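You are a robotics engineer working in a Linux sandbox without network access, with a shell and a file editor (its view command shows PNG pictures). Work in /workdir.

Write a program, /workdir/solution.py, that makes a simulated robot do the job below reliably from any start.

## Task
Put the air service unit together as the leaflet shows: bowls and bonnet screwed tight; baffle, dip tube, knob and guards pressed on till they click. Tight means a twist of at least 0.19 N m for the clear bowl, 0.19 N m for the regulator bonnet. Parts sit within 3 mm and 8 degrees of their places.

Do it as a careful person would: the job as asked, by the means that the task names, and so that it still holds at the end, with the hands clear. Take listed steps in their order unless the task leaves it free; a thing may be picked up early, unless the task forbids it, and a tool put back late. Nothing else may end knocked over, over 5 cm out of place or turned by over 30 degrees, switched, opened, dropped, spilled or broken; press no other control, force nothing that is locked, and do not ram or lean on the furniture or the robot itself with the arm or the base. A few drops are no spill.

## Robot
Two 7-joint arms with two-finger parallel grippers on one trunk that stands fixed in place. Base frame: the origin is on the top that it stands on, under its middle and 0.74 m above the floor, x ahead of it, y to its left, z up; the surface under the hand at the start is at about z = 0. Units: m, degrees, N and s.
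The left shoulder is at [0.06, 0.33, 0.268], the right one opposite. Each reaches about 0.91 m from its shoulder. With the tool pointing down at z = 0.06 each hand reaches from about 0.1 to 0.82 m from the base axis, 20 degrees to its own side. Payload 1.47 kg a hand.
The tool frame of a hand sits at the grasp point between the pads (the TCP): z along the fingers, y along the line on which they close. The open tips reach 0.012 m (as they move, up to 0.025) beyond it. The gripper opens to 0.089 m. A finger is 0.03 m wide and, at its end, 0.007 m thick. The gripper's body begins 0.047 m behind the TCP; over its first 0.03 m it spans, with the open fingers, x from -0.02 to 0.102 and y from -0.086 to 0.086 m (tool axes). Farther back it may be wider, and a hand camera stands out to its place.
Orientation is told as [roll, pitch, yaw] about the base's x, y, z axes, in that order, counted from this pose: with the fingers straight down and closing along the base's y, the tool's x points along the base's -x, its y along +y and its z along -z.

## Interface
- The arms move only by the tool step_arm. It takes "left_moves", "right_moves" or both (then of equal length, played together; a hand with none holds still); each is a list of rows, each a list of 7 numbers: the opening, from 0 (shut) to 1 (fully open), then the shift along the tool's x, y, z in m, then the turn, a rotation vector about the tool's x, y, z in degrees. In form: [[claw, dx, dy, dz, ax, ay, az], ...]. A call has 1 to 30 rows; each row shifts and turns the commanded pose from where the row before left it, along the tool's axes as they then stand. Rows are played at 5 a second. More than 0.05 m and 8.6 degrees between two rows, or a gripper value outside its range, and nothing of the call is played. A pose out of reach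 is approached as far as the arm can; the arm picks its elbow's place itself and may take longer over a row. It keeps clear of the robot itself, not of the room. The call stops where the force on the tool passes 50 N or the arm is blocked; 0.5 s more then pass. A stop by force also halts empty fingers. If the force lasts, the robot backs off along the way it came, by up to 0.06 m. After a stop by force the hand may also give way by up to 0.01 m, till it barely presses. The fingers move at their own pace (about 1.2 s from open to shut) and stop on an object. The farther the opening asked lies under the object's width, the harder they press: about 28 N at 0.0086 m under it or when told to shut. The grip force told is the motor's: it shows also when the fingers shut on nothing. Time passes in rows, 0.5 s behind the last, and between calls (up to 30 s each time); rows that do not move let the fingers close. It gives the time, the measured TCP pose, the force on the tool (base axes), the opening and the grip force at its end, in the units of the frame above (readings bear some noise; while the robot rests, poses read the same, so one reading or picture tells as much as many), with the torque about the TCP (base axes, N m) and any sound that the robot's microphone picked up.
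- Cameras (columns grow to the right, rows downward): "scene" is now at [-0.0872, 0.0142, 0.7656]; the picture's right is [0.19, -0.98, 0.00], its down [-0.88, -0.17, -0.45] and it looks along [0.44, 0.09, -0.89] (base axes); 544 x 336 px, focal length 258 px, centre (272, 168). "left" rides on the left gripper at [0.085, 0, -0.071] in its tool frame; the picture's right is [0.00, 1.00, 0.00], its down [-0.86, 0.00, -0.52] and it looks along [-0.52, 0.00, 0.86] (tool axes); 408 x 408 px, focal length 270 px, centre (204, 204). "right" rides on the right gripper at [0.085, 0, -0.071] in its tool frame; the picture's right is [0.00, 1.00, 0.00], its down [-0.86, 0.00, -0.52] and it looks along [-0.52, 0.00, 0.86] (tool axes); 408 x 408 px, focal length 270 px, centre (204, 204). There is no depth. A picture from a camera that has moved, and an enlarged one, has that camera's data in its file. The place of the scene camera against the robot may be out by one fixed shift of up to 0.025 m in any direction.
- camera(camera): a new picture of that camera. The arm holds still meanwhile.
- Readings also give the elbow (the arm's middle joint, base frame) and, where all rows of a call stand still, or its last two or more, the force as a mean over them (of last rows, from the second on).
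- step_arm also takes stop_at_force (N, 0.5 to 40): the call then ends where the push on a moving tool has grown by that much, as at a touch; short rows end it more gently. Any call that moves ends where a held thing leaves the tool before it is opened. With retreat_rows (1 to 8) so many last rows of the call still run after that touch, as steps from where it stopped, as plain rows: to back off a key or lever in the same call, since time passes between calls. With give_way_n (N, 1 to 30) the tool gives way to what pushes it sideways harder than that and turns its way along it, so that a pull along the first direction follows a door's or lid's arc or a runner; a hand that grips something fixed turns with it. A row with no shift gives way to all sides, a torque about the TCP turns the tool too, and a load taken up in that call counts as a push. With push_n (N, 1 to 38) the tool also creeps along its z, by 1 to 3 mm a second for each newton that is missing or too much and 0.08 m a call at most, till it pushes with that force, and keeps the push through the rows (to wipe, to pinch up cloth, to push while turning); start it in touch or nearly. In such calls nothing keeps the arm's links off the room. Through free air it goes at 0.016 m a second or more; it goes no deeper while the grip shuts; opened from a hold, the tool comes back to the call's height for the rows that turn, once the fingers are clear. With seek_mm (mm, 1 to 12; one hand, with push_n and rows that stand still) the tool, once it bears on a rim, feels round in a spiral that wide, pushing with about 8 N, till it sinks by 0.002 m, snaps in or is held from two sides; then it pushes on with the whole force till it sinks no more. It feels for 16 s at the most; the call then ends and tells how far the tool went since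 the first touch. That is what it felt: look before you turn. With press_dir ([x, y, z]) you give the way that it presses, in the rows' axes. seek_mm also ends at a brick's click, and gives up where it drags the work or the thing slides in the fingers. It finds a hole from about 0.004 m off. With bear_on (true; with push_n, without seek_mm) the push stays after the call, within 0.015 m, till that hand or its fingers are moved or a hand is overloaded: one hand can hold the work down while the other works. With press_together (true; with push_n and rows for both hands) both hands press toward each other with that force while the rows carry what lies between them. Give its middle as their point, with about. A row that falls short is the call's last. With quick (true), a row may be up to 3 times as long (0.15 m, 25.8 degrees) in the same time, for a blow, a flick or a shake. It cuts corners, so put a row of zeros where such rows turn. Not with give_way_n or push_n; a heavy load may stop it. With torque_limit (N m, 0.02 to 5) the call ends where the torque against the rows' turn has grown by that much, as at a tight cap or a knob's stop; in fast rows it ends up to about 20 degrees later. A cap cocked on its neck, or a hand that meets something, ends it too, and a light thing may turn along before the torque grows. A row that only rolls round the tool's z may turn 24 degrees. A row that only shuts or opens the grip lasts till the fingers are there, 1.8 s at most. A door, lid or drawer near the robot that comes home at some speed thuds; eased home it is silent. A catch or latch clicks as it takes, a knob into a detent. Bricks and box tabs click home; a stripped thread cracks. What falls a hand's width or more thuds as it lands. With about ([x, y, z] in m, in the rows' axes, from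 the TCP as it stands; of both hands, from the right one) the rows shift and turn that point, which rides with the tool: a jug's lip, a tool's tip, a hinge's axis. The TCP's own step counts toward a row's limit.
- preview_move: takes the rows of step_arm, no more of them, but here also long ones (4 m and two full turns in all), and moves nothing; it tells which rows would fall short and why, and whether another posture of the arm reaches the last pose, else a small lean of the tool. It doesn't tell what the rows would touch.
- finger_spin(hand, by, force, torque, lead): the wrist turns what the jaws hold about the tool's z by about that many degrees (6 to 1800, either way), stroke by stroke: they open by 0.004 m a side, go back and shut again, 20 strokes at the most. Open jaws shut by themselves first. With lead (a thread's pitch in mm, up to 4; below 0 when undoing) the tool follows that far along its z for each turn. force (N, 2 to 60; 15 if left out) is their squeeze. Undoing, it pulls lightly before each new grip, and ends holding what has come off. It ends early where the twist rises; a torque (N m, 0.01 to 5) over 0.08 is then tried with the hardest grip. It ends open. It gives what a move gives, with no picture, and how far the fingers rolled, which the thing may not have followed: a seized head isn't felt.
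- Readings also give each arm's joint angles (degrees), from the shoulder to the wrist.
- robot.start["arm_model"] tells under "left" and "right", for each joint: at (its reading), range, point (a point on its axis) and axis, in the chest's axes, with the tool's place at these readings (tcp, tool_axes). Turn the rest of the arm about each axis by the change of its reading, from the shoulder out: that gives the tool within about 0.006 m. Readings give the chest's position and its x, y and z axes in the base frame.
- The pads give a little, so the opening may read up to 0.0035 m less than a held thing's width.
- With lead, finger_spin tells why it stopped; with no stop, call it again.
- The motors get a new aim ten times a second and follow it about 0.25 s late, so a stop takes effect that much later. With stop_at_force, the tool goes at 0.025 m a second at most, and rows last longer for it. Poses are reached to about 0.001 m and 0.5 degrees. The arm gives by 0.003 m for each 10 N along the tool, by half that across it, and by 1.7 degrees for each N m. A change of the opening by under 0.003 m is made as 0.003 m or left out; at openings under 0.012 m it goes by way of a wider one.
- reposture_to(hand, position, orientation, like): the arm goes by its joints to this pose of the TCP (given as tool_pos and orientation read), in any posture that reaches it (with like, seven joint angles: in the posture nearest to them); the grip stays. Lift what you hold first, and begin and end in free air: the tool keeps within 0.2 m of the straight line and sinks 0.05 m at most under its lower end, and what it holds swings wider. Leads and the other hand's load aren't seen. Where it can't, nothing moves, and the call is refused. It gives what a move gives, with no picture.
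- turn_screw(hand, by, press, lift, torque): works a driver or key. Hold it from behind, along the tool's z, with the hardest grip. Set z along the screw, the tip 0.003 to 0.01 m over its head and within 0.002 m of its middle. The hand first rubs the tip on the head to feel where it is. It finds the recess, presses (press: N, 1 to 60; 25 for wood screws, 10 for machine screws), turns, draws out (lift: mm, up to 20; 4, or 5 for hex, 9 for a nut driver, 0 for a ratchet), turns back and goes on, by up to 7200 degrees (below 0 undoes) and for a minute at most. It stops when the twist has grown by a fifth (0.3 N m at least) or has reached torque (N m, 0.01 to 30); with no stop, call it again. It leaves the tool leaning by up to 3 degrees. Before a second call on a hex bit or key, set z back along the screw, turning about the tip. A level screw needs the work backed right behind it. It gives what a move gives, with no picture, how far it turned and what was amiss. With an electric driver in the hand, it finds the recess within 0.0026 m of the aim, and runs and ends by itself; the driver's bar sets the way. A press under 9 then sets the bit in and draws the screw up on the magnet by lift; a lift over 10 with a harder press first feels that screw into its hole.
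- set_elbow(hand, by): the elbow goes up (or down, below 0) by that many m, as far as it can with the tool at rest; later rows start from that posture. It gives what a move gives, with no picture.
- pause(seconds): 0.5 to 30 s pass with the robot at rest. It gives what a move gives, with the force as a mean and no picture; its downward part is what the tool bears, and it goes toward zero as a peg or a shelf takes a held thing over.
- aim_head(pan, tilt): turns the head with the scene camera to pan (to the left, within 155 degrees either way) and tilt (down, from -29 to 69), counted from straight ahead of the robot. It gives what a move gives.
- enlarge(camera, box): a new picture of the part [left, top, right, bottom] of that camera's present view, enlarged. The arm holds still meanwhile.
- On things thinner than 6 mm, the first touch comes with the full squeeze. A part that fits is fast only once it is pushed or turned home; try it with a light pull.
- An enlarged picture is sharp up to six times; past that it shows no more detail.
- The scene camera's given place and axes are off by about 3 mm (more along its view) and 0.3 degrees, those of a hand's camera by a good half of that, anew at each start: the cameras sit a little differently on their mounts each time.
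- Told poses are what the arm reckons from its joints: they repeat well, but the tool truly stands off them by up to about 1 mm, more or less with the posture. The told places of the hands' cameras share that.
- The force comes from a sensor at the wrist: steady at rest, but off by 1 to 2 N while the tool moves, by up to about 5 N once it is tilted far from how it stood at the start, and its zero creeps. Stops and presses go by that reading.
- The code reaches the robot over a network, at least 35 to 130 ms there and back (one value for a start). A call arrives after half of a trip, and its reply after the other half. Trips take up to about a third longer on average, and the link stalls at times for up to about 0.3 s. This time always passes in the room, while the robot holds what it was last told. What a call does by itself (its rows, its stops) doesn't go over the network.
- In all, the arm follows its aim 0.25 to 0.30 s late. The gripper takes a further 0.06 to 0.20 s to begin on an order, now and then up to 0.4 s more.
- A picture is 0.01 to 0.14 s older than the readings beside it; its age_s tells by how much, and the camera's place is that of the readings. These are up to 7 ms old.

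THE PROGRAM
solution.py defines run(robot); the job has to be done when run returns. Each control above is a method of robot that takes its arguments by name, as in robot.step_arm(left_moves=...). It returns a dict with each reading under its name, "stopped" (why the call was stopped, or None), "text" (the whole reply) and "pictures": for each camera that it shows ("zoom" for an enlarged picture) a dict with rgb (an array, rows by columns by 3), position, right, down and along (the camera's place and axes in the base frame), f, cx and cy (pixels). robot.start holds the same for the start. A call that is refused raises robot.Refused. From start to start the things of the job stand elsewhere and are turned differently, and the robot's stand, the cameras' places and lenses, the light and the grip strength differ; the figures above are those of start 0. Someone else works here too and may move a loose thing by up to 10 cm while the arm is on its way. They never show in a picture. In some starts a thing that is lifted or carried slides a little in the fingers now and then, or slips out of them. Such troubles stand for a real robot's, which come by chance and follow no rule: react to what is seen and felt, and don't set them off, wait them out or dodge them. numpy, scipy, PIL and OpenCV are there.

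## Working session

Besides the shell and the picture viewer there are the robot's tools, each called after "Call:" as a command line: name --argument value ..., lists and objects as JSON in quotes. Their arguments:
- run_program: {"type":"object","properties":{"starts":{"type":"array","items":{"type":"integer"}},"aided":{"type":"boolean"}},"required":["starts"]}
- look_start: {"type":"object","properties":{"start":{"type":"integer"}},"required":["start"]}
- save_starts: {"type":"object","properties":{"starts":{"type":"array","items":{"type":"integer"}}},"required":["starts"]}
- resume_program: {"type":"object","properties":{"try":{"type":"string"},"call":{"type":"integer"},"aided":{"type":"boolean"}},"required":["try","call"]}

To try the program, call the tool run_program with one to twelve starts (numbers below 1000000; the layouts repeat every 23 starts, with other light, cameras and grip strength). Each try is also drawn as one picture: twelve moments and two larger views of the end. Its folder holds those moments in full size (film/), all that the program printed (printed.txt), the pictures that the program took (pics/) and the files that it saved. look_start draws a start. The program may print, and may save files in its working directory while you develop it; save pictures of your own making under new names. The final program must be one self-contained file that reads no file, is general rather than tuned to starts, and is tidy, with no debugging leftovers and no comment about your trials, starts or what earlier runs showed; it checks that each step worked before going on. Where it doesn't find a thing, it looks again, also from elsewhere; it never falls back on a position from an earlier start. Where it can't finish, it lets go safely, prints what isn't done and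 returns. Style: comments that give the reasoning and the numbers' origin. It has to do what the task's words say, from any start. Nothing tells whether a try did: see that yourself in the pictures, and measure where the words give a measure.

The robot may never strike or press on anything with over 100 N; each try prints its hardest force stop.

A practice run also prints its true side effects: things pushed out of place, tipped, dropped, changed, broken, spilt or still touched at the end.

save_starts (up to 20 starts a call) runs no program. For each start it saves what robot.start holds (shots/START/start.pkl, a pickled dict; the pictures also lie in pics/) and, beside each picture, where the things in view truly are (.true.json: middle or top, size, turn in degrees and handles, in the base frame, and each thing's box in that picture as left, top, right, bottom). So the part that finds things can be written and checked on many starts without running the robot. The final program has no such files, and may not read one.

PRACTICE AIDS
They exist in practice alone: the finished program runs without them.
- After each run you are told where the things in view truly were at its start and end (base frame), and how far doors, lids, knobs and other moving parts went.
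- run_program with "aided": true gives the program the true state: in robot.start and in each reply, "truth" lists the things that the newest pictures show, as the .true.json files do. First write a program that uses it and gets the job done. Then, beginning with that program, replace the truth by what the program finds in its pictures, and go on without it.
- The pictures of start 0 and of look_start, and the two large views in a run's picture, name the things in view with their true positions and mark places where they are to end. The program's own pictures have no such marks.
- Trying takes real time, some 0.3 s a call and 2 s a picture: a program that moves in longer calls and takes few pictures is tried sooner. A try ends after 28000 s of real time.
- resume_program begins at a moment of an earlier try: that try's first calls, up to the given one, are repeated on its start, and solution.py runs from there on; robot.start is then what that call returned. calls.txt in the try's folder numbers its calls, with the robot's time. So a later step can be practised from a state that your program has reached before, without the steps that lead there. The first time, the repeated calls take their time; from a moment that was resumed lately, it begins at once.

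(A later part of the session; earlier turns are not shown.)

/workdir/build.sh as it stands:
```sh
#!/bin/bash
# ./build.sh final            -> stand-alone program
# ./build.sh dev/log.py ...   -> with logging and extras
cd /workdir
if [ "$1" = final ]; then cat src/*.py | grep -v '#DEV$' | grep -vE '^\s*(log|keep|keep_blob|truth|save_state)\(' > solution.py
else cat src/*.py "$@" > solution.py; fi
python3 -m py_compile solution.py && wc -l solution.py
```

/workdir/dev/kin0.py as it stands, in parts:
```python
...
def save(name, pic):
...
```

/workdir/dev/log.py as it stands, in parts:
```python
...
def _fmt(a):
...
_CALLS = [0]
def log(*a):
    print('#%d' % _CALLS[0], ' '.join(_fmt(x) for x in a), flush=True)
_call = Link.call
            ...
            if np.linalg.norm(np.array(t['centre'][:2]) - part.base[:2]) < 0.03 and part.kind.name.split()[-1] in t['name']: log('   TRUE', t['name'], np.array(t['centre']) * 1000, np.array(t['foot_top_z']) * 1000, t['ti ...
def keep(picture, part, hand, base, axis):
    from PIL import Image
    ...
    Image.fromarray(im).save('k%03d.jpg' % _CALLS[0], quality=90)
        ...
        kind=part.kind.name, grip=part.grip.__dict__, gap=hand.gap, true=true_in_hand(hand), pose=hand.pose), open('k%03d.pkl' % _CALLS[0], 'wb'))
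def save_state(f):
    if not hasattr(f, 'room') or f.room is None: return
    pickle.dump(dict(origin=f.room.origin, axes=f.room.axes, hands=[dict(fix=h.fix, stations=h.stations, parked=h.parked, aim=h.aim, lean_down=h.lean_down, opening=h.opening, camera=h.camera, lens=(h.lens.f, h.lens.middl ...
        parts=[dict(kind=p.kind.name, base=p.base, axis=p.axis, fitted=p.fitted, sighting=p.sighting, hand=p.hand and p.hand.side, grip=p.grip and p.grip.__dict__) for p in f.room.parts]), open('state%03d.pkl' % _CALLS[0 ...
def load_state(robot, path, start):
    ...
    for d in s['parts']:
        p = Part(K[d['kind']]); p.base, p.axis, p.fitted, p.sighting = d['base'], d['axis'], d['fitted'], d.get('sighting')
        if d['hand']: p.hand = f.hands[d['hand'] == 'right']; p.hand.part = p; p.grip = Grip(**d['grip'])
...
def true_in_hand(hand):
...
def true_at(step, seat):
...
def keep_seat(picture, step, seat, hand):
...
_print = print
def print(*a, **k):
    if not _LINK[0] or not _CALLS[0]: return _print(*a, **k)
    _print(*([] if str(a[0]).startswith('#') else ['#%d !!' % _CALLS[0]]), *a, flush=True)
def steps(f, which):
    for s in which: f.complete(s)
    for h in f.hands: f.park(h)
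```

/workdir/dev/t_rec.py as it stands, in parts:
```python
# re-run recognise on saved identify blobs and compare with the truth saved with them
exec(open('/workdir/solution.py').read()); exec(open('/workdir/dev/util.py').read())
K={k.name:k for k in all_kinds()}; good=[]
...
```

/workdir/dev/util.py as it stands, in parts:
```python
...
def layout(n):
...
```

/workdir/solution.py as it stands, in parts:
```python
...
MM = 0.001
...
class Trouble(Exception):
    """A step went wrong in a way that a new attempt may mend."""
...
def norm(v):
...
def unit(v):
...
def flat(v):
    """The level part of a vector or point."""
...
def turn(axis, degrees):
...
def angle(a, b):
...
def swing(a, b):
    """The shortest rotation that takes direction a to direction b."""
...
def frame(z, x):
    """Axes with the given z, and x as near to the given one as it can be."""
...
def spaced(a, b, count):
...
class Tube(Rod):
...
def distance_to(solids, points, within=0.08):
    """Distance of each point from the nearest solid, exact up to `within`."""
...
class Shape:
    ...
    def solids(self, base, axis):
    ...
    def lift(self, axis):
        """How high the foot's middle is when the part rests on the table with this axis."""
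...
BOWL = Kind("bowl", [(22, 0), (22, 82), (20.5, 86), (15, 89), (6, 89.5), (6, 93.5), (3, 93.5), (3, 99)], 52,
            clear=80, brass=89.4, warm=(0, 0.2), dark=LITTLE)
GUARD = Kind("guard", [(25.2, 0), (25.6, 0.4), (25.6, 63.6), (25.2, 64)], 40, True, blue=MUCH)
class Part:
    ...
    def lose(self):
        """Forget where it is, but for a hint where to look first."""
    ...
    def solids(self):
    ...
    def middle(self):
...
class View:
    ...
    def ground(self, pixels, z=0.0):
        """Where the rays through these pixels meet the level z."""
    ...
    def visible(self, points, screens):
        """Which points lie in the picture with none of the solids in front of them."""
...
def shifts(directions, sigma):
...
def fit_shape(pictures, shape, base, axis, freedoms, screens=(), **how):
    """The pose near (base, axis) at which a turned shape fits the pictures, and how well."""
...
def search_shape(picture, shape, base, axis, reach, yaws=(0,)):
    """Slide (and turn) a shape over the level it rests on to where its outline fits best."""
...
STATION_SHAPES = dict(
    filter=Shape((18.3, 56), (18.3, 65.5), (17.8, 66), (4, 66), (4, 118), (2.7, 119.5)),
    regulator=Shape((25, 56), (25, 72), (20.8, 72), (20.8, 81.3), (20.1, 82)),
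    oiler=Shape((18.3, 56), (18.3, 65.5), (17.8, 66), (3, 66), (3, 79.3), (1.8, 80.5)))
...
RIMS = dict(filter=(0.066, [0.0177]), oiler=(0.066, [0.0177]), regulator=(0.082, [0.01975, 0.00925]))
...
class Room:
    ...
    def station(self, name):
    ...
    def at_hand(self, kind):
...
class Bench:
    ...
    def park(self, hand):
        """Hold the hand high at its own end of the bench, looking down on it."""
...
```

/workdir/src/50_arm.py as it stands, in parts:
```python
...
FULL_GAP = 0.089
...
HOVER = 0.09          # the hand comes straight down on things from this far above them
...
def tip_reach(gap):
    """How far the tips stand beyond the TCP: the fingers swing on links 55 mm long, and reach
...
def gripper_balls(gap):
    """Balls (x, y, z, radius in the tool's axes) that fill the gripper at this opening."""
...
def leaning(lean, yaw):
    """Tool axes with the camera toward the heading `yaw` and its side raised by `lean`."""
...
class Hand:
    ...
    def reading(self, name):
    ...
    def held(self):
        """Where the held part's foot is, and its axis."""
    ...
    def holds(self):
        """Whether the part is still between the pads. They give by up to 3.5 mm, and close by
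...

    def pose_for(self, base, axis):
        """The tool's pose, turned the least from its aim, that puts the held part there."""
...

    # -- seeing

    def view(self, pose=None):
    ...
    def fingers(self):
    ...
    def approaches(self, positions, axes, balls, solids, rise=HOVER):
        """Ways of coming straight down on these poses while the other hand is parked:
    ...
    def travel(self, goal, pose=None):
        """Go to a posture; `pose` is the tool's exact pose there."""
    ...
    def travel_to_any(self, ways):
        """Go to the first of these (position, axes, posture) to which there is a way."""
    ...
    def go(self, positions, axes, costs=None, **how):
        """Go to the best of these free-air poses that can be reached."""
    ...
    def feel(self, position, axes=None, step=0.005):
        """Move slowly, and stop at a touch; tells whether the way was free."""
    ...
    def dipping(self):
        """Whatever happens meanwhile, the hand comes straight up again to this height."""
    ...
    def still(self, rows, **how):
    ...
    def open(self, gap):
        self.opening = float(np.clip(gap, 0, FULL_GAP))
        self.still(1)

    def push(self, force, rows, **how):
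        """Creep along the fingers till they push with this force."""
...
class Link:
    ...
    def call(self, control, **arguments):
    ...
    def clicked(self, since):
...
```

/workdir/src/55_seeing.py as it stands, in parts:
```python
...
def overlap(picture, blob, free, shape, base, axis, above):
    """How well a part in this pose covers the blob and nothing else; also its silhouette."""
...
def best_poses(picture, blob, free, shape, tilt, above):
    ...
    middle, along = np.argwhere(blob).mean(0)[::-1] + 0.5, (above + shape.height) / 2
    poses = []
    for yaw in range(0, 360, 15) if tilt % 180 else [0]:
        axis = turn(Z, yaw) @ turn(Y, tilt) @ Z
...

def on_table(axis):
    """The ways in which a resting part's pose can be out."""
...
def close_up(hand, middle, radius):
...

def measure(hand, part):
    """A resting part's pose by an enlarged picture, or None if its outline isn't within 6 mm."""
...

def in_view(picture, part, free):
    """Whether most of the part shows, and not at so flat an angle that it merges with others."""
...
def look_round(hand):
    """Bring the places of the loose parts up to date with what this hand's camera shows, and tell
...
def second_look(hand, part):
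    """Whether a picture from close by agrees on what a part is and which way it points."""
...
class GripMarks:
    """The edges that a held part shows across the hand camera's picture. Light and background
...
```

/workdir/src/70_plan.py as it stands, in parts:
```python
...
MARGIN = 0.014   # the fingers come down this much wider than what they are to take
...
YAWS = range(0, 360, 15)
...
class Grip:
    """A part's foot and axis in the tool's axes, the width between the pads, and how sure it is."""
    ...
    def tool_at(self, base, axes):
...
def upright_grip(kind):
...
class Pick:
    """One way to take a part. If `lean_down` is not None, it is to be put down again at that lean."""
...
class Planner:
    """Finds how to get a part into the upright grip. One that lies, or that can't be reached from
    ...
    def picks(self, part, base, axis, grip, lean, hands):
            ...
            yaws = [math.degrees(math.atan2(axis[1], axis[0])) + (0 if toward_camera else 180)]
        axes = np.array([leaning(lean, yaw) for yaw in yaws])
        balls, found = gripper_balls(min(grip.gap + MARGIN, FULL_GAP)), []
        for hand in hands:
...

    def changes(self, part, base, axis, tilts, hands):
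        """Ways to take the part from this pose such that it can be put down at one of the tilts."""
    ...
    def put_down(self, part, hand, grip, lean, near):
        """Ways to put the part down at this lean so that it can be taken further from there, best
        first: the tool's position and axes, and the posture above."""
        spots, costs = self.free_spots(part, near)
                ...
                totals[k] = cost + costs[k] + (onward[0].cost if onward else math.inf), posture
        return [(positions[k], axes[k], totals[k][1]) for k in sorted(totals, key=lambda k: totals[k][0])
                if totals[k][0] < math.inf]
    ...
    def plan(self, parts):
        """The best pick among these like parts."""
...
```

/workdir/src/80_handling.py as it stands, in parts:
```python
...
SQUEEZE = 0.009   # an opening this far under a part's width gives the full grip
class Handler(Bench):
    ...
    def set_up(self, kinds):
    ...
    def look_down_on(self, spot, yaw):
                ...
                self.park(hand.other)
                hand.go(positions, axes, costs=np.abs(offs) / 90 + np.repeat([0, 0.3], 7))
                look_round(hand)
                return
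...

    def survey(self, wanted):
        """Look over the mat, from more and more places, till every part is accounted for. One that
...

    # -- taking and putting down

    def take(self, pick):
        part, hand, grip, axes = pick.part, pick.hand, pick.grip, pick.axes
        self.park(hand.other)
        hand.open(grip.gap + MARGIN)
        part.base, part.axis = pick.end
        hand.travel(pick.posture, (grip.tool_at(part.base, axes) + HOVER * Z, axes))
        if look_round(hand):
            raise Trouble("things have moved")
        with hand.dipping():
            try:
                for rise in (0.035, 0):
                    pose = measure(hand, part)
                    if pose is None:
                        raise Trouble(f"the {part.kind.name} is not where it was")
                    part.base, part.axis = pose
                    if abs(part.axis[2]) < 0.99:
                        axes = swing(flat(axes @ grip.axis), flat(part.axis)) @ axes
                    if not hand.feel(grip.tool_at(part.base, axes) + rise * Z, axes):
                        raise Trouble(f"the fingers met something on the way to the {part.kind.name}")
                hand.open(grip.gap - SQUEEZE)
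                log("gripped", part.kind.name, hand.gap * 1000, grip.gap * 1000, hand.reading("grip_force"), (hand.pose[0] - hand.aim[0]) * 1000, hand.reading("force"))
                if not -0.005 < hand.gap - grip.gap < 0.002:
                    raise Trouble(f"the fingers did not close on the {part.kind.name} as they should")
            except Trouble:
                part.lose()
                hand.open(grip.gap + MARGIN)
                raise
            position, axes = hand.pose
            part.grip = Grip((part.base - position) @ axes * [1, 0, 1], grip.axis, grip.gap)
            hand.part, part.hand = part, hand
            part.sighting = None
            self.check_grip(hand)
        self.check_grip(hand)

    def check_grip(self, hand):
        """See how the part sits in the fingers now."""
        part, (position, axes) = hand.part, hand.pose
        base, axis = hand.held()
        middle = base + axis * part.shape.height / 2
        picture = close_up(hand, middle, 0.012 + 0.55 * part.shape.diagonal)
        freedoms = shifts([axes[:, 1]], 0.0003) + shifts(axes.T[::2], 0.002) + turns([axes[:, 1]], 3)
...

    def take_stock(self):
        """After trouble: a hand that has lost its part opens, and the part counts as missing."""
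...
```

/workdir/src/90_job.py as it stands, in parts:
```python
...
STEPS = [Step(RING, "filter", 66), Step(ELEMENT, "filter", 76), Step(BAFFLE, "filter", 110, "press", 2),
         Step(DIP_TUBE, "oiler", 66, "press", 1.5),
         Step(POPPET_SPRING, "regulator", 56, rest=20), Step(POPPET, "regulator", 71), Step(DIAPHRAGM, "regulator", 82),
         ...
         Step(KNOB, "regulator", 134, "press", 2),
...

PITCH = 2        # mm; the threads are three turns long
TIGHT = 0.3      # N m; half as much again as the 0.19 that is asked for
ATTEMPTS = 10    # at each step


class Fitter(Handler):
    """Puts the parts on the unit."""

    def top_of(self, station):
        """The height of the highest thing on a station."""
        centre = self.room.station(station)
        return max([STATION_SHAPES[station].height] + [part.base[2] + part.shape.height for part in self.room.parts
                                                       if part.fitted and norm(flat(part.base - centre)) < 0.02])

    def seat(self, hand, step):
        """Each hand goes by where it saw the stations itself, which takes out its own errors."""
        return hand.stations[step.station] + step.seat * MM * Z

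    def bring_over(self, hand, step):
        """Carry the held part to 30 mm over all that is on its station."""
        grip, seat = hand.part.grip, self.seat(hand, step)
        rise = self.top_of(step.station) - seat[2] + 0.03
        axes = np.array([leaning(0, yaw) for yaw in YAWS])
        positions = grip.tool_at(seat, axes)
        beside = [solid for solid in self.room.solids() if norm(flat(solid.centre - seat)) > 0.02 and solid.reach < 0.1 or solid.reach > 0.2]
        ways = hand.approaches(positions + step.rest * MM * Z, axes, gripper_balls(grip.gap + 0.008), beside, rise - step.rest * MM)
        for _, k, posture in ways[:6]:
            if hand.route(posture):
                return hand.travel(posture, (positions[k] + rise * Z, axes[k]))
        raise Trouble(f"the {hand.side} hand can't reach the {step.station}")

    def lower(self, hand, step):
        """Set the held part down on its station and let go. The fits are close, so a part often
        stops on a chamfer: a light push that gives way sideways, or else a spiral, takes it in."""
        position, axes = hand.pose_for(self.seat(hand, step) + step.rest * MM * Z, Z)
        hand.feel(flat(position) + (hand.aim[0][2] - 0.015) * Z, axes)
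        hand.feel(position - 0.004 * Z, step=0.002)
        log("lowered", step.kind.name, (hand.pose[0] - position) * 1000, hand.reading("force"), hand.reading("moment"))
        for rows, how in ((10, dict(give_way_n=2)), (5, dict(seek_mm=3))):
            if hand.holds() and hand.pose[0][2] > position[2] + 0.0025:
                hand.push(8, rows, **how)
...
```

View /workdir/pics/a.png

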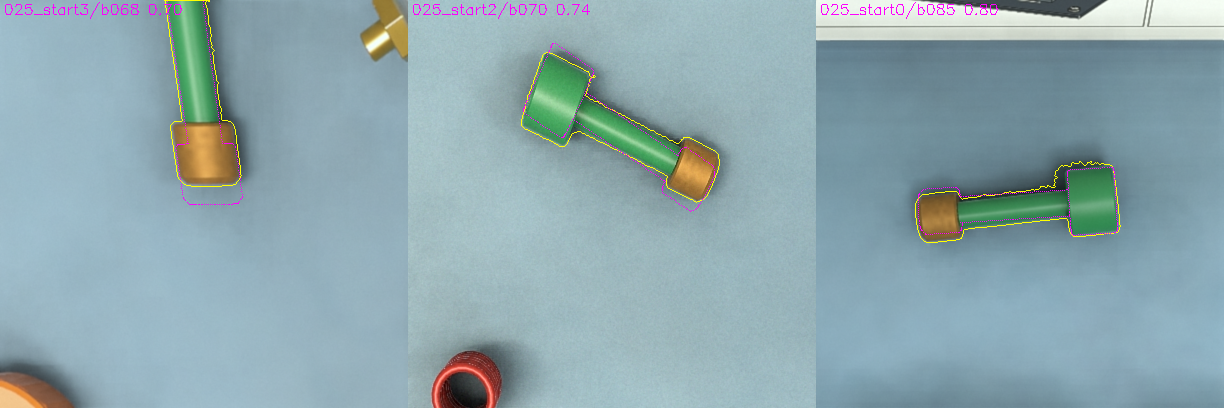

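```bash
cd /workdir && cat > dev/sub.py <<'EOF'
def sub(p,*pairs):
    p='/workdir/src/'+p; s=open(p).read()
    for a,b in pairs:
        assert s.count(a)==1,(p,s.count(a),a)
        s=s.replace(a,b)
    open(p,'w').write(s)
def between(p,a,b,new):
    p='/workdir/src/'+p; s=open(p).read(); assert s.count(a)==1,(a,s.count(a)); i=s.index(a); j=s.index(b,i+1) if b else len(s)
    open(p,'w').write(s[:i]+new+s[j:])
EOF
python3 - <<'EOF'
exec(open('/workdir/dev/sub.py').read())
between('55_seeing.py',"    poses = []\n    for yaw in range(0, 360, 15)","def on_table",'''
    def pose(yaw):
        axis = turn(Z, yaw) @ turn(Y, tilt) @ Z
        level = shape.lift(axis) + axis[2] * along
        base = small.ground(middle, level) - axis * along
        for _ in range(2):
            _, shown = overlap(small, blob, free, shape, base, axis, above)
            if shown.any():
                base = base + small.ground(middle, level) - small.ground(np.argwhere(shown).mean(0)[::-1] + 0.5, level)
        return overlap(small, blob, free, shape, base, axis, above)[0], base, axis

    if tilt % 180 == 0:
        return [pose(0)]
    yaws = sorted(range(0, 360, 15), key=lambda yaw: -pose(yaw)[0])
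    other = next(yaw for yaw in yaws if 100 < abs(yaw - yaws[0]) < 260)
    return [max((pose(yaw + off) for off in (-7, -3.5, 0, 3.5, 7)), key=lambda found: found[0]) for yaw in (yaws[0], other)]


''')
between('55_seeing.py',"def measure(hand, part):","def in_view",'''def in_sight(hand, part, base, axis):
    """Whether nothing stands between the hand's camera and a part."""
    return hand.view().visible(spaced(base, base + axis * part.shape.height, 3), hand.room.solids(part)).all()


def measure(hand, part):
    """A resting part's pose by an enlarged picture, or None if its outline isn't within 6 mm."""
    picture = close_up(hand, part.middle(), 0.012 + 0.55 * part.shape.diagonal)
    yaws = (0,) if abs(part.axis[2]) > 0.99 else (-4, 0, 4)
    base, axis = search_shape(picture, part.shape, part.base, part.axis, 0.006, yaws)
    screens = hand.fingers() + hand.room.solids(part)
    base, axis, share = fit_shape([picture], part.shape, base, axis, on_table(axis), screens, widths=(8, 6, 4, 3, 2))
    log("measure", part.kind.name, (base - part.base) * 1000, angle(axis, part.axis), share, base * 1000)
    return (base, axis) if share > 0.4 else None


''')
between('70_plan.py',"        axes = np.array([leaning(lean, yaw) for yaw in yaws])\n        balls, found","    def changes",'''        axes, solids = np.array([leaning(lean, yaw) for yaw in yaws]), self.room.solids(part)
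        positions, balls, found = grip.tool_at(base, axes), gripper_balls(min(grip.gap + MARGIN, FULL_GAP)), []
        for hand in hands:
            # It counts against a pick if something would stand between the camera and the part.
            sight = np.linspace(positions + axes @ hand.camera[0], base + axis * part.shape.height / 2, 20)
            blind = distance_to(solids, sight).min(0) < 0.008
            ways = [(cost + blind[k], k, posture) for cost, k, posture in hand.approaches(positions, axes, balls, solids)]
            for cost, k, posture in sorted(ways, key=lambda way: way[0])[:1]:
                found.append(Pick(cost + grip.cost, part, hand, grip, lean, axes[k], posture, (base, axis)))
        return found

''')
sub('70_plan.py',("first: the tool's position and axes, and the posture above.","first: the tool's position, axes and posture HOVER above the spot."),
("return [(positions[k], axes[k], totals[k][1])","return [(positions[k] + HOVER * Z, axes[k], totals[k][1])"))
between('80_handling.py',"    def take(self, pick):","    def take_stock",'''    def take(self, pick):
        part, hand, grip, axes = pick.part, pick.hand, pick.grip, pick.axes
        self.park(hand.other)
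        hand.open(grip.gap + MARGIN)
        part.base, part.axis = pick.end
        hand.travel(pick.posture, (grip.tool_at(part.base, axes) + HOVER * Z, axes))
        if look_round(hand) or not second_look(hand, part):
            raise Trouble("things are not where they seemed to be")
        with hand.dipping():
            try:
                for rise in (0.035, 0):
                    pose = measure(hand, part) if in_sight(hand, part, part.base, part.axis) else (part.base, part.axis)
                    if pose is None:
                        raise Trouble(f"the {part.kind.name} is not where it was")
                    part.base, part.axis = pose
                    if abs(part.axis[2]) < 0.99:
                        axes = swing(flat(axes @ grip.axis), flat(part.axis)) @ axes
                    if not hand.feel(grip.tool_at(part.base, axes) + rise * Z, axes):
                        raise Trouble(f"the fingers met something on the way to the {part.kind.name}")
                hand.open(grip.gap - SQUEEZE)
                log("gripped", part.kind.name, hand.gap * 1000, grip.gap * 1000, hand.reading("grip_force"), (hand.pose[0] - hand.aim[0]) * 1000, hand.reading("force"))
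                if not -0.005 < hand.gap - grip.gap < 0.002:
                    raise Trouble(f"the fingers did not close on the {part.kind.name} as they should")
            except Trouble:
                part.lose()
                hand.open(grip.gap + MARGIN)
                raise
            position, axes = hand.pose
            part.grip, part.marks = Grip((part.base - position) @ axes * [1, 0, 1], grip.axis, grip.gap), None
            hand.part, hand.lean_down, part.hand = part, pick.lean_down, hand
            self.check_grip(hand)
        self.check_grip(hand)

    def check_grip(self, hand):
        """Whether the part still sits in the fingers as it was taken. One that has slid is to be put
        down and taken anew, which is surer than going by an estimate of how it sits now."""
        part, moved = hand.part, False
        if in_sight(hand, part, *hand.held()):
            if part.marks is None:
                part.marks = GripMarks(hand)
            else:
                moved = part.marks.moved(hand)
        if moved:
            hand.still(5)   # time for the fingers to close, should they be empty
            hand.lean_down = hand.lean_down or 0
            log("slid", part.kind.name)
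        hand.check_hold()
        return not moved

    def let_go(self, hand):
        part = hand.part
        part.base, part.axis = hand.held()
        hand.open(part.grip.gap + MARGIN)
        hand.part = part.hand = None

    def put_down(self, hand):
        """Set the held part on a free spot. The last 35 mm are felt for, since it may hang lower
        than it was taken by up to the length of the pads."""
        part = hand.part
        hand.travel_to_any(self.planner.put_down(part, hand, part.grip, hand.lean_down, hand.pose[0]))
        hand.check_hold()
        if look_round(hand):
            raise Trouble("things are not where they seemed to be")
        position = hand.aim[0] - HOVER * Z
        with hand.dipping():
            if not hand.feel(position + 0.035 * Z):
                raise Trouble(f"something is in the way of the {part.kind.name}")
            hand.feel(position - 0.006 * Z, step=0.002)
            log("put down", part.kind.name, (hand.pose[0] - position) * 1000, hand.reading("force"), true_in_hand(hand))
            hand.check_hold()
            self.let_go(hand)
        tilt = math.radians(min(part.kind.rests, key=lambda rest: abs(rest - angle(part.axis, Z))))
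        part.axis = unit(flat(part.axis) + 1e-9 * X) * math.sin(tilt) + Z * math.cos(tilt)
        part.base = flat(part.base) + part.shape.lift(part.axis) * Z

    def fetch(self, kind):
        """Get a part of this kind to hang upright from a hand; returns the hand."""
        for _ in range(6):
            for hand in self.hands:
                if hand.part and hand.lean_down is None:
                    return hand
                if hand.part:
                    self.put_down(hand)
            self.survey(kind)
            pick = self.planner.plan(self.room.at_hand(kind))
            log("plan", kind.name, pick.hand.side, pick.cost, pick.lean, pick.lean_down, pick.grip.base * 1000, pick.grip.gap * 1000, pick.posture)
            self.take(pick)
        raise Trouble(f"the {kind.name} won't stand up")

''')
between('50_arm.py',"    def pose_for(self","    # -- seeing",'''    def check_hold(self):
        if not self.holds():
            raise Trouble(f"the {self.part.kind.name} slipped out of the fingers")

''')
between('90_job.py',"PITCH = 2 ",None,'''PITCH = 2        # mm; the threads are three turns long
TIGHT = 0.3      # N m; half as much again as the 0.19 that is asked for
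ATTEMPTS = 12    # at each step


class Fitter(Handler):
    """Puts the parts on the unit."""

    def top_of(self, station):
        """The height of the highest thing on a station."""
        centre = self.room.station(station)
        return max([STATION_SHAPES[station].height] + [part.base[2] + part.shape.height for part in self.room.parts
                                                       if part.fitted and norm(flat(part.base - centre)) < 0.02])

    def seat(self, hand, step, above=0.0):
        """Each hand goes by where it saw the stations itself, which takes out its own errors."""
        return hand.stations[step.station] + (step.seat + above) * MM * Z

    def come_over(self, hand, step):
        """Bring the hand to where it would hold the part 30 mm over all that is on its station."""
        grip, rest = hand.part.grip if hand.part else upright_grip(step.kind), self.seat(hand, step, step.rest)
        rise = self.top_of(step.station) - rest[2] + 0.03
        axes = np.array([leaning(0, yaw) for yaw in YAWS])
        positions = grip.tool_at(rest, axes)
        beside = [solid for solid in self.room.solids() if norm(flat(solid.centre - rest)) > 0.02 and solid.reach < 0.1 or solid.reach > 0.2]
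        ways = hand.approaches(positions, axes, gripper_balls(grip.gap + 0.008), beside, rise)
        hand.travel_to_any([(positions[k] + rise * Z, axes[k], posture) for _, k, posture in ways])

    def lower(self, hand, step, seek):
        """Lower the held part onto its station; tells whether it got down. The fits are close, so
        it often stops on a chamfer: a light push that gives way sideways takes it in."""
        position = hand.part.grip.tool_at(self.seat(hand, step, step.rest), hand.aim[1])

        def left_to_go():
            return hand.pose[0][2] - position[2] if hand.holds() else 0

        hand.feel(hand.aim[0] - 0.015 * Z)
        hand.feel(position - 0.004 * Z, step=0.002)
        log("lowered", step.kind.name, (hand.pose[0] - position) * 1000, hand.reading("force"), hand.reading("moment"))
        before = math.inf
        while 0.0025 < left_to_go() < before - 0.001:
            before = left_to_go()
            if before > 0.015:
                hand.push(8, 3, give_way_n=2)
                hand.feel(flat(hand.aim[0]) + (position[2] - 0.004) * Z, step=0.002)
            if left_to_go() > 0.0025:
                hand.push(8, 8, give_way_n=2)
            log("eased", (hand.pose[0] - position) * 1000, hand.reading("force"), hand.reading("orientation"))
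        if seek and left_to_go() > 0.0025:
            hand.push(8, 5, seek_mm=3)
            log("sought", (hand.pose[0] - position) * 1000, hand.reading("force"), hand.reading("orientation"))
        return left_to_go() < 0.0025

    def seen_on_station(self, hand, step, above):
        """Whether the part's outline shows that far above its seat, give or take 3 mm."""
        seat, shape, boss = self.seat(hand, step, above), step.kind.shape, self.room.station("regulator")
        picture = close_up(hand, seat + shape.height / 2 * Z, 0.012 + 0.55 * shape.diagonal)
        screens = hand.fingers() + [Tube(boss, boss + RIMS["regulator"][0] * Z, 0.02, 0.008)]
        base, _, share = fit_shape([picture], shape, seat, Z, shifts([X, Y], 0.001) + shifts([Z], 0.002), screens,
                                   widths=(10, 7, 5, 3, 2))
        log("sits", step.kind.name, (base - seat) * 1000, share, true_at(step, seat))
        keep_seat(picture, step, seat, hand)  #DEV
        return share > 0.3 and abs(base[2] - seat[2]) < 0.003

    def check_station(self, hand, step, above):
        """Look at the station, and from two more sides if need be."""
        for _ in range(3):
            if self.seen_on_station(hand, step, above):
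                return True
            facings = [turn(Z, yaw) @ hand.aim[1] for yaw in (120, -120, 70, -70)]
            hand.go([hand.aim[0]] * len(facings), facings, costs=(0, 0.3, 0.6, 0.6))
        return False

    def place(self, step, seek):
        """Fetch the part and leave it on its station; returns the hand."""
        hand = self.fetch(step.kind)
        part = hand.part
        self.come_over(hand, step)
        if not self.check_grip(hand):
            raise Trouble(f"the {step.kind.name} has slid in the fingers")
        save_state(self)
        with hand.dipping():
            if not self.lower(hand, step, seek):
                hand.lean_down = 0
                raise Trouble(f"the {step.kind.name} does not go down")
            felt = hand.holds()
            self.let_go(hand)
        part.base, part.axis, part.fitted = self.room.station(step.station) + step.seat * MM * Z, Z, True
        hand.open(FULL_GAP)
        if not self.check_station(hand, step, step.rest if step.how != "set" else 0):
            # It may have come off. If it isn't on the mat either, what the fingers felt decides.
            seat = part.base
            part.lose()
            self.search(lambda: [part] * (part.base is None))
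            if part.base is not None or not felt:
                raise Trouble(f"the {step.kind.name} did not stay on the unit")
            part.base, part.axis, part.fitted = seat, Z, True
        return hand

    def press(self, hand, step, since):
        """Press the part home with the fingertips, harder and harder till it clicks. The pads'
        friction would not do for that. A guard is reached on either side of its bowl."""
        gap = 2 * BOWL.shape.radius + 0.001 if step.kind is GUARD else 0
        home = self.seat(hand, step) + (step.kind.shape.height + tip_reach(gap)) * Z
        how = dict(give_way_n=3) if step.kind is not GUARD else dict(give_way_n=6) if step.station == "filter" else {}
        hand.open(gap + MARGIN if gap else 0)
        hand.feel(home + 0.008 * Z)
        hand.open(gap)
        free = hand.feel(home - 0.005 * Z, step=0.002)
        log("touch", (hand.pose[0] - home) * 1000, free, hand.gap)
        if free or hand.pose[0][2] > home[2] + 0.009:
            raise Trouble(f"the {step.kind.name} is not where it is to be pressed")
        for force in (14, 18, 22, 26, 30, 34, 38, 38):
            if not self.link.clicked(since):
                hand.push(force, 8, **how)
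                log("press", force, (hand.pose[0] - home) * 1000, hand.reading("force"), hand.reading("orientation"), hand.gap)
        if not self.link.clicked(since):
            raise Trouble(f"the {step.kind.name} did not click")

    def spin(self, hand, degrees, **how):
        reply = self.link.call("finger_spin", hand=hand.side, by=degrees, lead=math.copysign(PITCH, degrees), force=20, **how)
        hand.aim, hand.opening = (hand.pose[0], frame(-Z, hand.pose[1][:, 0])), hand.gap
        log("spun", reply["fingers rolled"], hand.pose[0] * 1000, hand.reading("orientation"))
        return abs(reply["fingers rolled"]), "torque" in (reply["stopped"] or "")

    def screw(self, hand, step):
        """Turn the part down till the twist reaches TIGHT. If it does so well before the thread's
        three turns are made, the part is cocked and is backed off."""
        grip = upright_grip(step.kind)
        hand.open(grip.gap + MARGIN)
        if not hand.feel(grip.tool_at(self.seat(hand, step, step.rest), hand.aim[1])):
            raise Trouble(f"the fingers can't get round the {step.kind.name}")
        rolled, tight = 0, False
        for _ in range(6):
            if not tight and rolled < 5 * 360:
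                more, tight = self.spin(hand, 1440, torque=TIGHT)
                rolled += more
        if tight and rolled < 2.4 * 360:
            self.spin(hand, -rolled - 180, torque=2 * TIGHT)
            hand.open(grip.gap + MARGIN)
            raise Trouble(f"the {step.kind.name} jammed in its thread")
        if not tight:
            raise Trouble(f"the {step.kind.name} did not take its thread")

    def complete(self, step):
        hand, since = None, len(self.link.sounds)
        for attempt in range(ATTEMPTS):
            save_state(self)
            try:
                hand = hand or self.place(step, seek=attempt > 0)
                if step.how != "set":
                    if attempt or norm(flat(hand.aim[0] - self.seat(hand, step))) > 0.01:
                        self.come_over(hand, step)
                    with hand.dipping():
                        if step.how == "press":
                            self.press(hand, step, since)
                        else:
                            self.screw(hand, step)
                    hand.open(FULL_GAP)
                    self.seen_on_station(hand, step, 0)
                return
            except Trouble as trouble:
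                print(f"{step.kind.name}: {trouble}")
                self.take_stock()
        raise Trouble(f"gave up on the {step.kind.name}")


def run(robot):
    fitter = Fitter(robot)
    fitter.set_up([step.kind for step in STEPS])
    for step in STEPS:
        fitter.complete(step)
    for hand in fitter.hands:
        fitter.park(hand)
''')
between('80_handling.py',"    def survey(self, wanted):","    # -- taking and putting down",'''    def search(self, missing):
        """Look over the mat, from more and more places, till `missing()` lists no part."""
        for part in missing():
            if part.base is None and part.last_seen is not None:
                self.look_down_on(flat(part.last_seen), 0)
        for hand in self.hands:
            if missing():
                self.park(hand)
                hand.open(FULL_GAP)
                look_round(hand)
        spots = [(0.1, -0.38), (0.1, 0.38), (0.1, 0), (-0.15, 0), (-0.2, -0.2), (-0.2, 0.2), (-0.2, -0.47), (-0.2, 0.47)]
        for yaw in (0, 90, -90):
            for x, y in spots:
                if missing():
                    self.look_down_on(self.room.place([x, y, 0]), yaw)

    def survey(self, wanted):
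        """Account for every part. One that stays hidden is given up until its turn comes: its
        neighbour may be gone by then."""
        def missing():
            return [part for part in self.room.parts if part.base is None
                    and (not part.given_up or part.kind is wanted and not self.room.at_hand(wanted))]

        self.search(missing)
        for part in missing():
            part.given_up = True
        if not self.room.at_hand(wanted):
            raise Trouble(f"the {wanted.name} is not to be found")

''')
sub('80_handling.py',("                hand.go(positions, axes, costs=np.abs(offs) / 90 + np.repeat([0, 0.3], 7))\n","                hand.go(positions, axes, costs=np.abs(offs) / 90 + np.repeat([0, 0.3], 7), gap=FULL_GAP)\n                hand.open(FULL_GAP)\n"))
sub('50_arm.py',('''        self.opening = float(np.clip(gap, 0, FULL_GAP))
        self.still(1)
''','''        before, self.opening = self.opening, float(np.clip(gap, 0, FULL_GAP))
        if self.opening != before:
            self.still(1)
'''))
p='/workdir/dev/log.py'; s=open(p).read()
i=s.index("def keep(picture"); j=s.index("def save_state")
s=s[:i]+'''def keep(picture, part, hand):
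    from PIL import Image
    Image.fromarray(picture.rgb).save('k%03d.jpg' % _CALLS[0], quality=92)
'''+s[j:]
s=s.replace("sighting=p.sighting,","marks=p.marks and p.marks.__dict__,").replace("p.base, p.axis, p.fitted, p.sighting = d['base'], d['axis'], d['fitted'], d.get('sighting')","p.base, p.axis, p.fitted = d['base'], d['axis'], d['fitted']\n        if d.get('marks'): p.marks = GripMarks.__new__(GripMarks); p.marks.__dict__ = d['marks']")
# log to a file, so that the reply stays short
s=s.replace("    print('#%d' % _CALLS[0], ' '.join(_fmt(x) for x in a), flush=True)","    with open('log.txt', 'a') as f: _print('#%d' % _CALLS[0], ' '.join(_fmt(x) for x in a), file=f)")
i=s.index("def print(*a")
s=s[:i]+'''def print(*a, **k):
    if not _CALLS[0]: return _print(*a, **k)
    log('!!', *a); _print('#%d' % _CALLS[0], *a, flush=True)
def steps(f, which):
    for s in which: f.complete(s)
    for h in f.hands: f.park(h)
_run = run
def run(robot):
    try: _run(robot)
    except Exception as e:
        import traceback; log(traceback.format_exc()); print('ENDED BY', repr(e))
'''
open(p,'w').write(s)
EOF
cat > dev/t_plan.py <<'EOF'
exec(open('/workdir/solution.py').read()); exec(open('/workdir/dev/util.py').read())
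log=lambda *a:None
for n in map(int,sys.argv[1:]):
    b=layout(n); P=Planner(b.room,b.hands); out=[]; t00=time.time()
    for step in STEPS:
        s=''; parts=b.room.at_hand(step.kind)
        if not parts: out.append(step.kind.name+':unseen'); continue
        part=parts[0]
        for k in range(4):
            try: pk=P.plan(parts)
            except Trouble as t: s+='FAIL'; break
            part=pk.part; s+='%s%.1f'%(pk.hand.side[0].upper(),pk.cost)
            if pk.lean_down is None: break
            s+='(%d>%d)'%(pk.lean,pk.lean_down)
            pos,ax,_=P.put_down(part,pk.hand,pk.grip,pk.lean_down,part.middle())[0]
            part.base,part.axis=pos-HOVER*Z+ax@pk.grip.base,ax@pk.grip.axis
        if s.count('(')>(step.kind.shape.height>0.05) or 'FAIL' in s or pk.cost>1.5: out.append(part.kind.name.replace(' ','')[:7]+':'+s)
        part.base,part.axis,part.fitted=b.room.station(step.station)+step.seat*MM*Z,Z,True
    print(n,' '.join(out),'%.0fs'%(time.time()-t00),flush=True)
EOF
./build.sh dev/log.py && python3 dev/t_rec.py '025*' | tail -3 && python3 -m pyflakes solution.py 2>/dev/null | head
```

```text
2047 solution.py
/025_start3/b086 None 0.00 cut 0.56 reject ?
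/025_start3/b195 None 0.00 cut 0.55 reject ?
49 [(np.float64(0.76), 'filter element'), (np.float64(0.81), 'bowl'), (np.float64(0.84), 'bowl'), (np.float64(0.86), 'poppet'), (np.float64(0.89), 'bowl'), (np.float64(0.89), 'bowl'), (np.float64(0.92), 'bonnet'), (np.float64(0.92), 'bonnet'), (np.float64(0.92), 'dip tube'), (np.float64(0.92), 'dip tube'), (np.float64(0.92), 'poppet spring'), (np.float64(0.93), 'bonnet')]
```

```bash
cd /workdir && export OMP_NUM_THREADS=1 && (python3 dev/t_plan.py 0 2 4 6 8 10 12 14 16 18 > /tmp/p0.txt 2>&1 & python3 dev/t_plan.py 1 3 5 7 9 11 13 15 17 19 > /tmp/p1.txt 2>&1; wait); cat /tmp/p0.txt /tmp/p1.txt | sort -n | cut -c1-250
```

```text
    b=layout(n); P=Planner(b.room,b.hands); out=[]; t00=time.time()
  File "/workdir/dev/t_plan.py", line 4, in <module>
  File "<string>", line 38, in layout
0 swirlri:L1.8(-15>-15)L0.6 filter element:unseen poppet:unseen bowl:L1.4(15>15)R1.0(-30>60)R0.1 30s
IndexError: list index out of range
Traceback (most recent call last):
1 mainspr:L1.4(-15>-15)L0.6 bonnet:unseen 16s
2 swirlri:L2.2(-30>-30)R0.7 20s
3 bonnet:R0.9(-30>-30)L1.8(-30>69)L1.0 bowl:L0.6(-30>-30)R1.1(-30>60)R0.1 40s
4 poppet:unseen bowl:L0.9(15>15)R1.0(-30>60)R0.1 23s
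5 filtere:R0.6(15>15)R0.1 diptube:R0.9(0>0)R2.3(-30>64)R0.1 poppet spring:unseen poppet:unseen diaphra:R4.1(-30>-30)L0.8 bonnet:unseen bowl:L1.9(-15>-15)R1.4(-30>60)R0.2 guard:R1.1(0>0)L1.0(-30>60)L0.3 45s
6 baffle:R1.6(-15>-15)R0.9 diptube:L1.2(0>0)R3.0(-30>64)R0.2 mainspr:L1.6 springb:R2.6(-30>-30)R0.1 bonnet:R0.7(-15>-15)R1.5(-30>69)R0.2 37s
7 diptube:R0.8(0>0)R2.3(-30>64)R0.1 diaphra:L1.7 bonnet:R0.5(0>0)R1.5(-30>69)R0.1 bowl:L0.3(0>0)L1.0(-30>60)L0.1 bowl:R0.4(0>0)L1.1(-30>60)L0.1 44s
8 bonnet:R0.7(-15>-15)R1.5(-30>69)R0.1 22s
9 swirlri:L1.9(-30>-30)L0.8 baffle:R1.8 poppet spring:unseen diaphra:FAIL mainspr:L2.4 knob:R1.3(-15>-15)R0.3 bowl:L0.4(0>0)R1.0(-30>60)R0.7 28s
10 poppet spring:unseen poppet:unseen mainspr:L0.7(-30>-30)L0.2 bowl:L0.3(0>0)R1.0(-30>60)L0.2 guard:L0.3(0>0)L1.0(-30>60)L0.1 43s
11 swirl ring:unseen filtere:L0.7(-30>-30)R0.7 baffle:unseen diptube:FAIL poppet spring:unseen poppet:unseen diaphra:R2.0(-30>-30)L0.3 bowl:L0.3(0>0)L1.0(-30>60)L0.1 21s
12 swirl ring:unseen filtere:R1.0(-30>-30)L0.2 poppet spring:unseen guard:L0.7(0>0)R1.0(-30>60)R0.1 31s
13 diptube:L0.8(0>0)R2.3(-30>64)L0.2 poppet spring:unseen bowl:R0.3(0>0)R1.0(-30>60)R0.1 27s
15 diaphra:L1.9(-30>-30)L0.1 bonnet:R0.5(0>0)R1.5(-30>69)R0.1 bowl:L0.3(0>0)L1.1(-30>60)L0.1 37s
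17 diptube:FAIL bowl:L0.6(-15>-15)R1.1(-30>60)L0.1 24s
19 diptube:R1.3(-15>-15)R2.3(-30>64)R0.2 16s
```

```bash
cd /workdir && wc -l src/* dev/*.py && cat build.sh
```

```text
   134 src/10_geometry.py
   142 src/20_parts.py
   194 src/30_edges.py
    89 src/40_room.py
   452 src/50_arm.py
   252 src/55_seeing.py
    74 src/60_setup.py
    67 src/65_bench.py
   191 src/70_plan.py
   167 src/80_handling.py
   194 src/90_job.py
    75 dev/base.py
    38 dev/e1.py
    14 dev/e10.py
    11 dev/e11.py
    15 dev/e12.py
     8 dev/e13.py
    39 dev/e2.py
    29 dev/e3.py
    30 dev/e4.py
    20 dev/e5.py
    24 dev/e6.py
    14 dev/e7.py
    17 dev/e8.py
    31 dev/e9.py
    65 dev/kin0.py
    91 dev/log.py
    13 dev/mont.py
    18 dev/ortho.py
    41 dev/ov.py
    27 dev/rect.py
     9 dev/sub.py
    19 dev/t_plan.py
    21 dev/t_rec.py
    28 dev/tri.py
    52 dev/util.py
    10 dev/vb.py
  2715 total
#!/bin/bash
# ./build.sh final            -> stand-alone program
# ./build.sh dev/log.py ...   -> with logging and extras
cd /workdir
if [ "$1" = final ]; then cat src/*.py | grep -v '#DEV$' | grep -vE '^\s*(log|keep|keep_blob|truth|save_state)\(' > solution.py
else cat src/*.py "$@" > solution.py; fi
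python3 -m py_compile solution.py && wc -l solution.py
```

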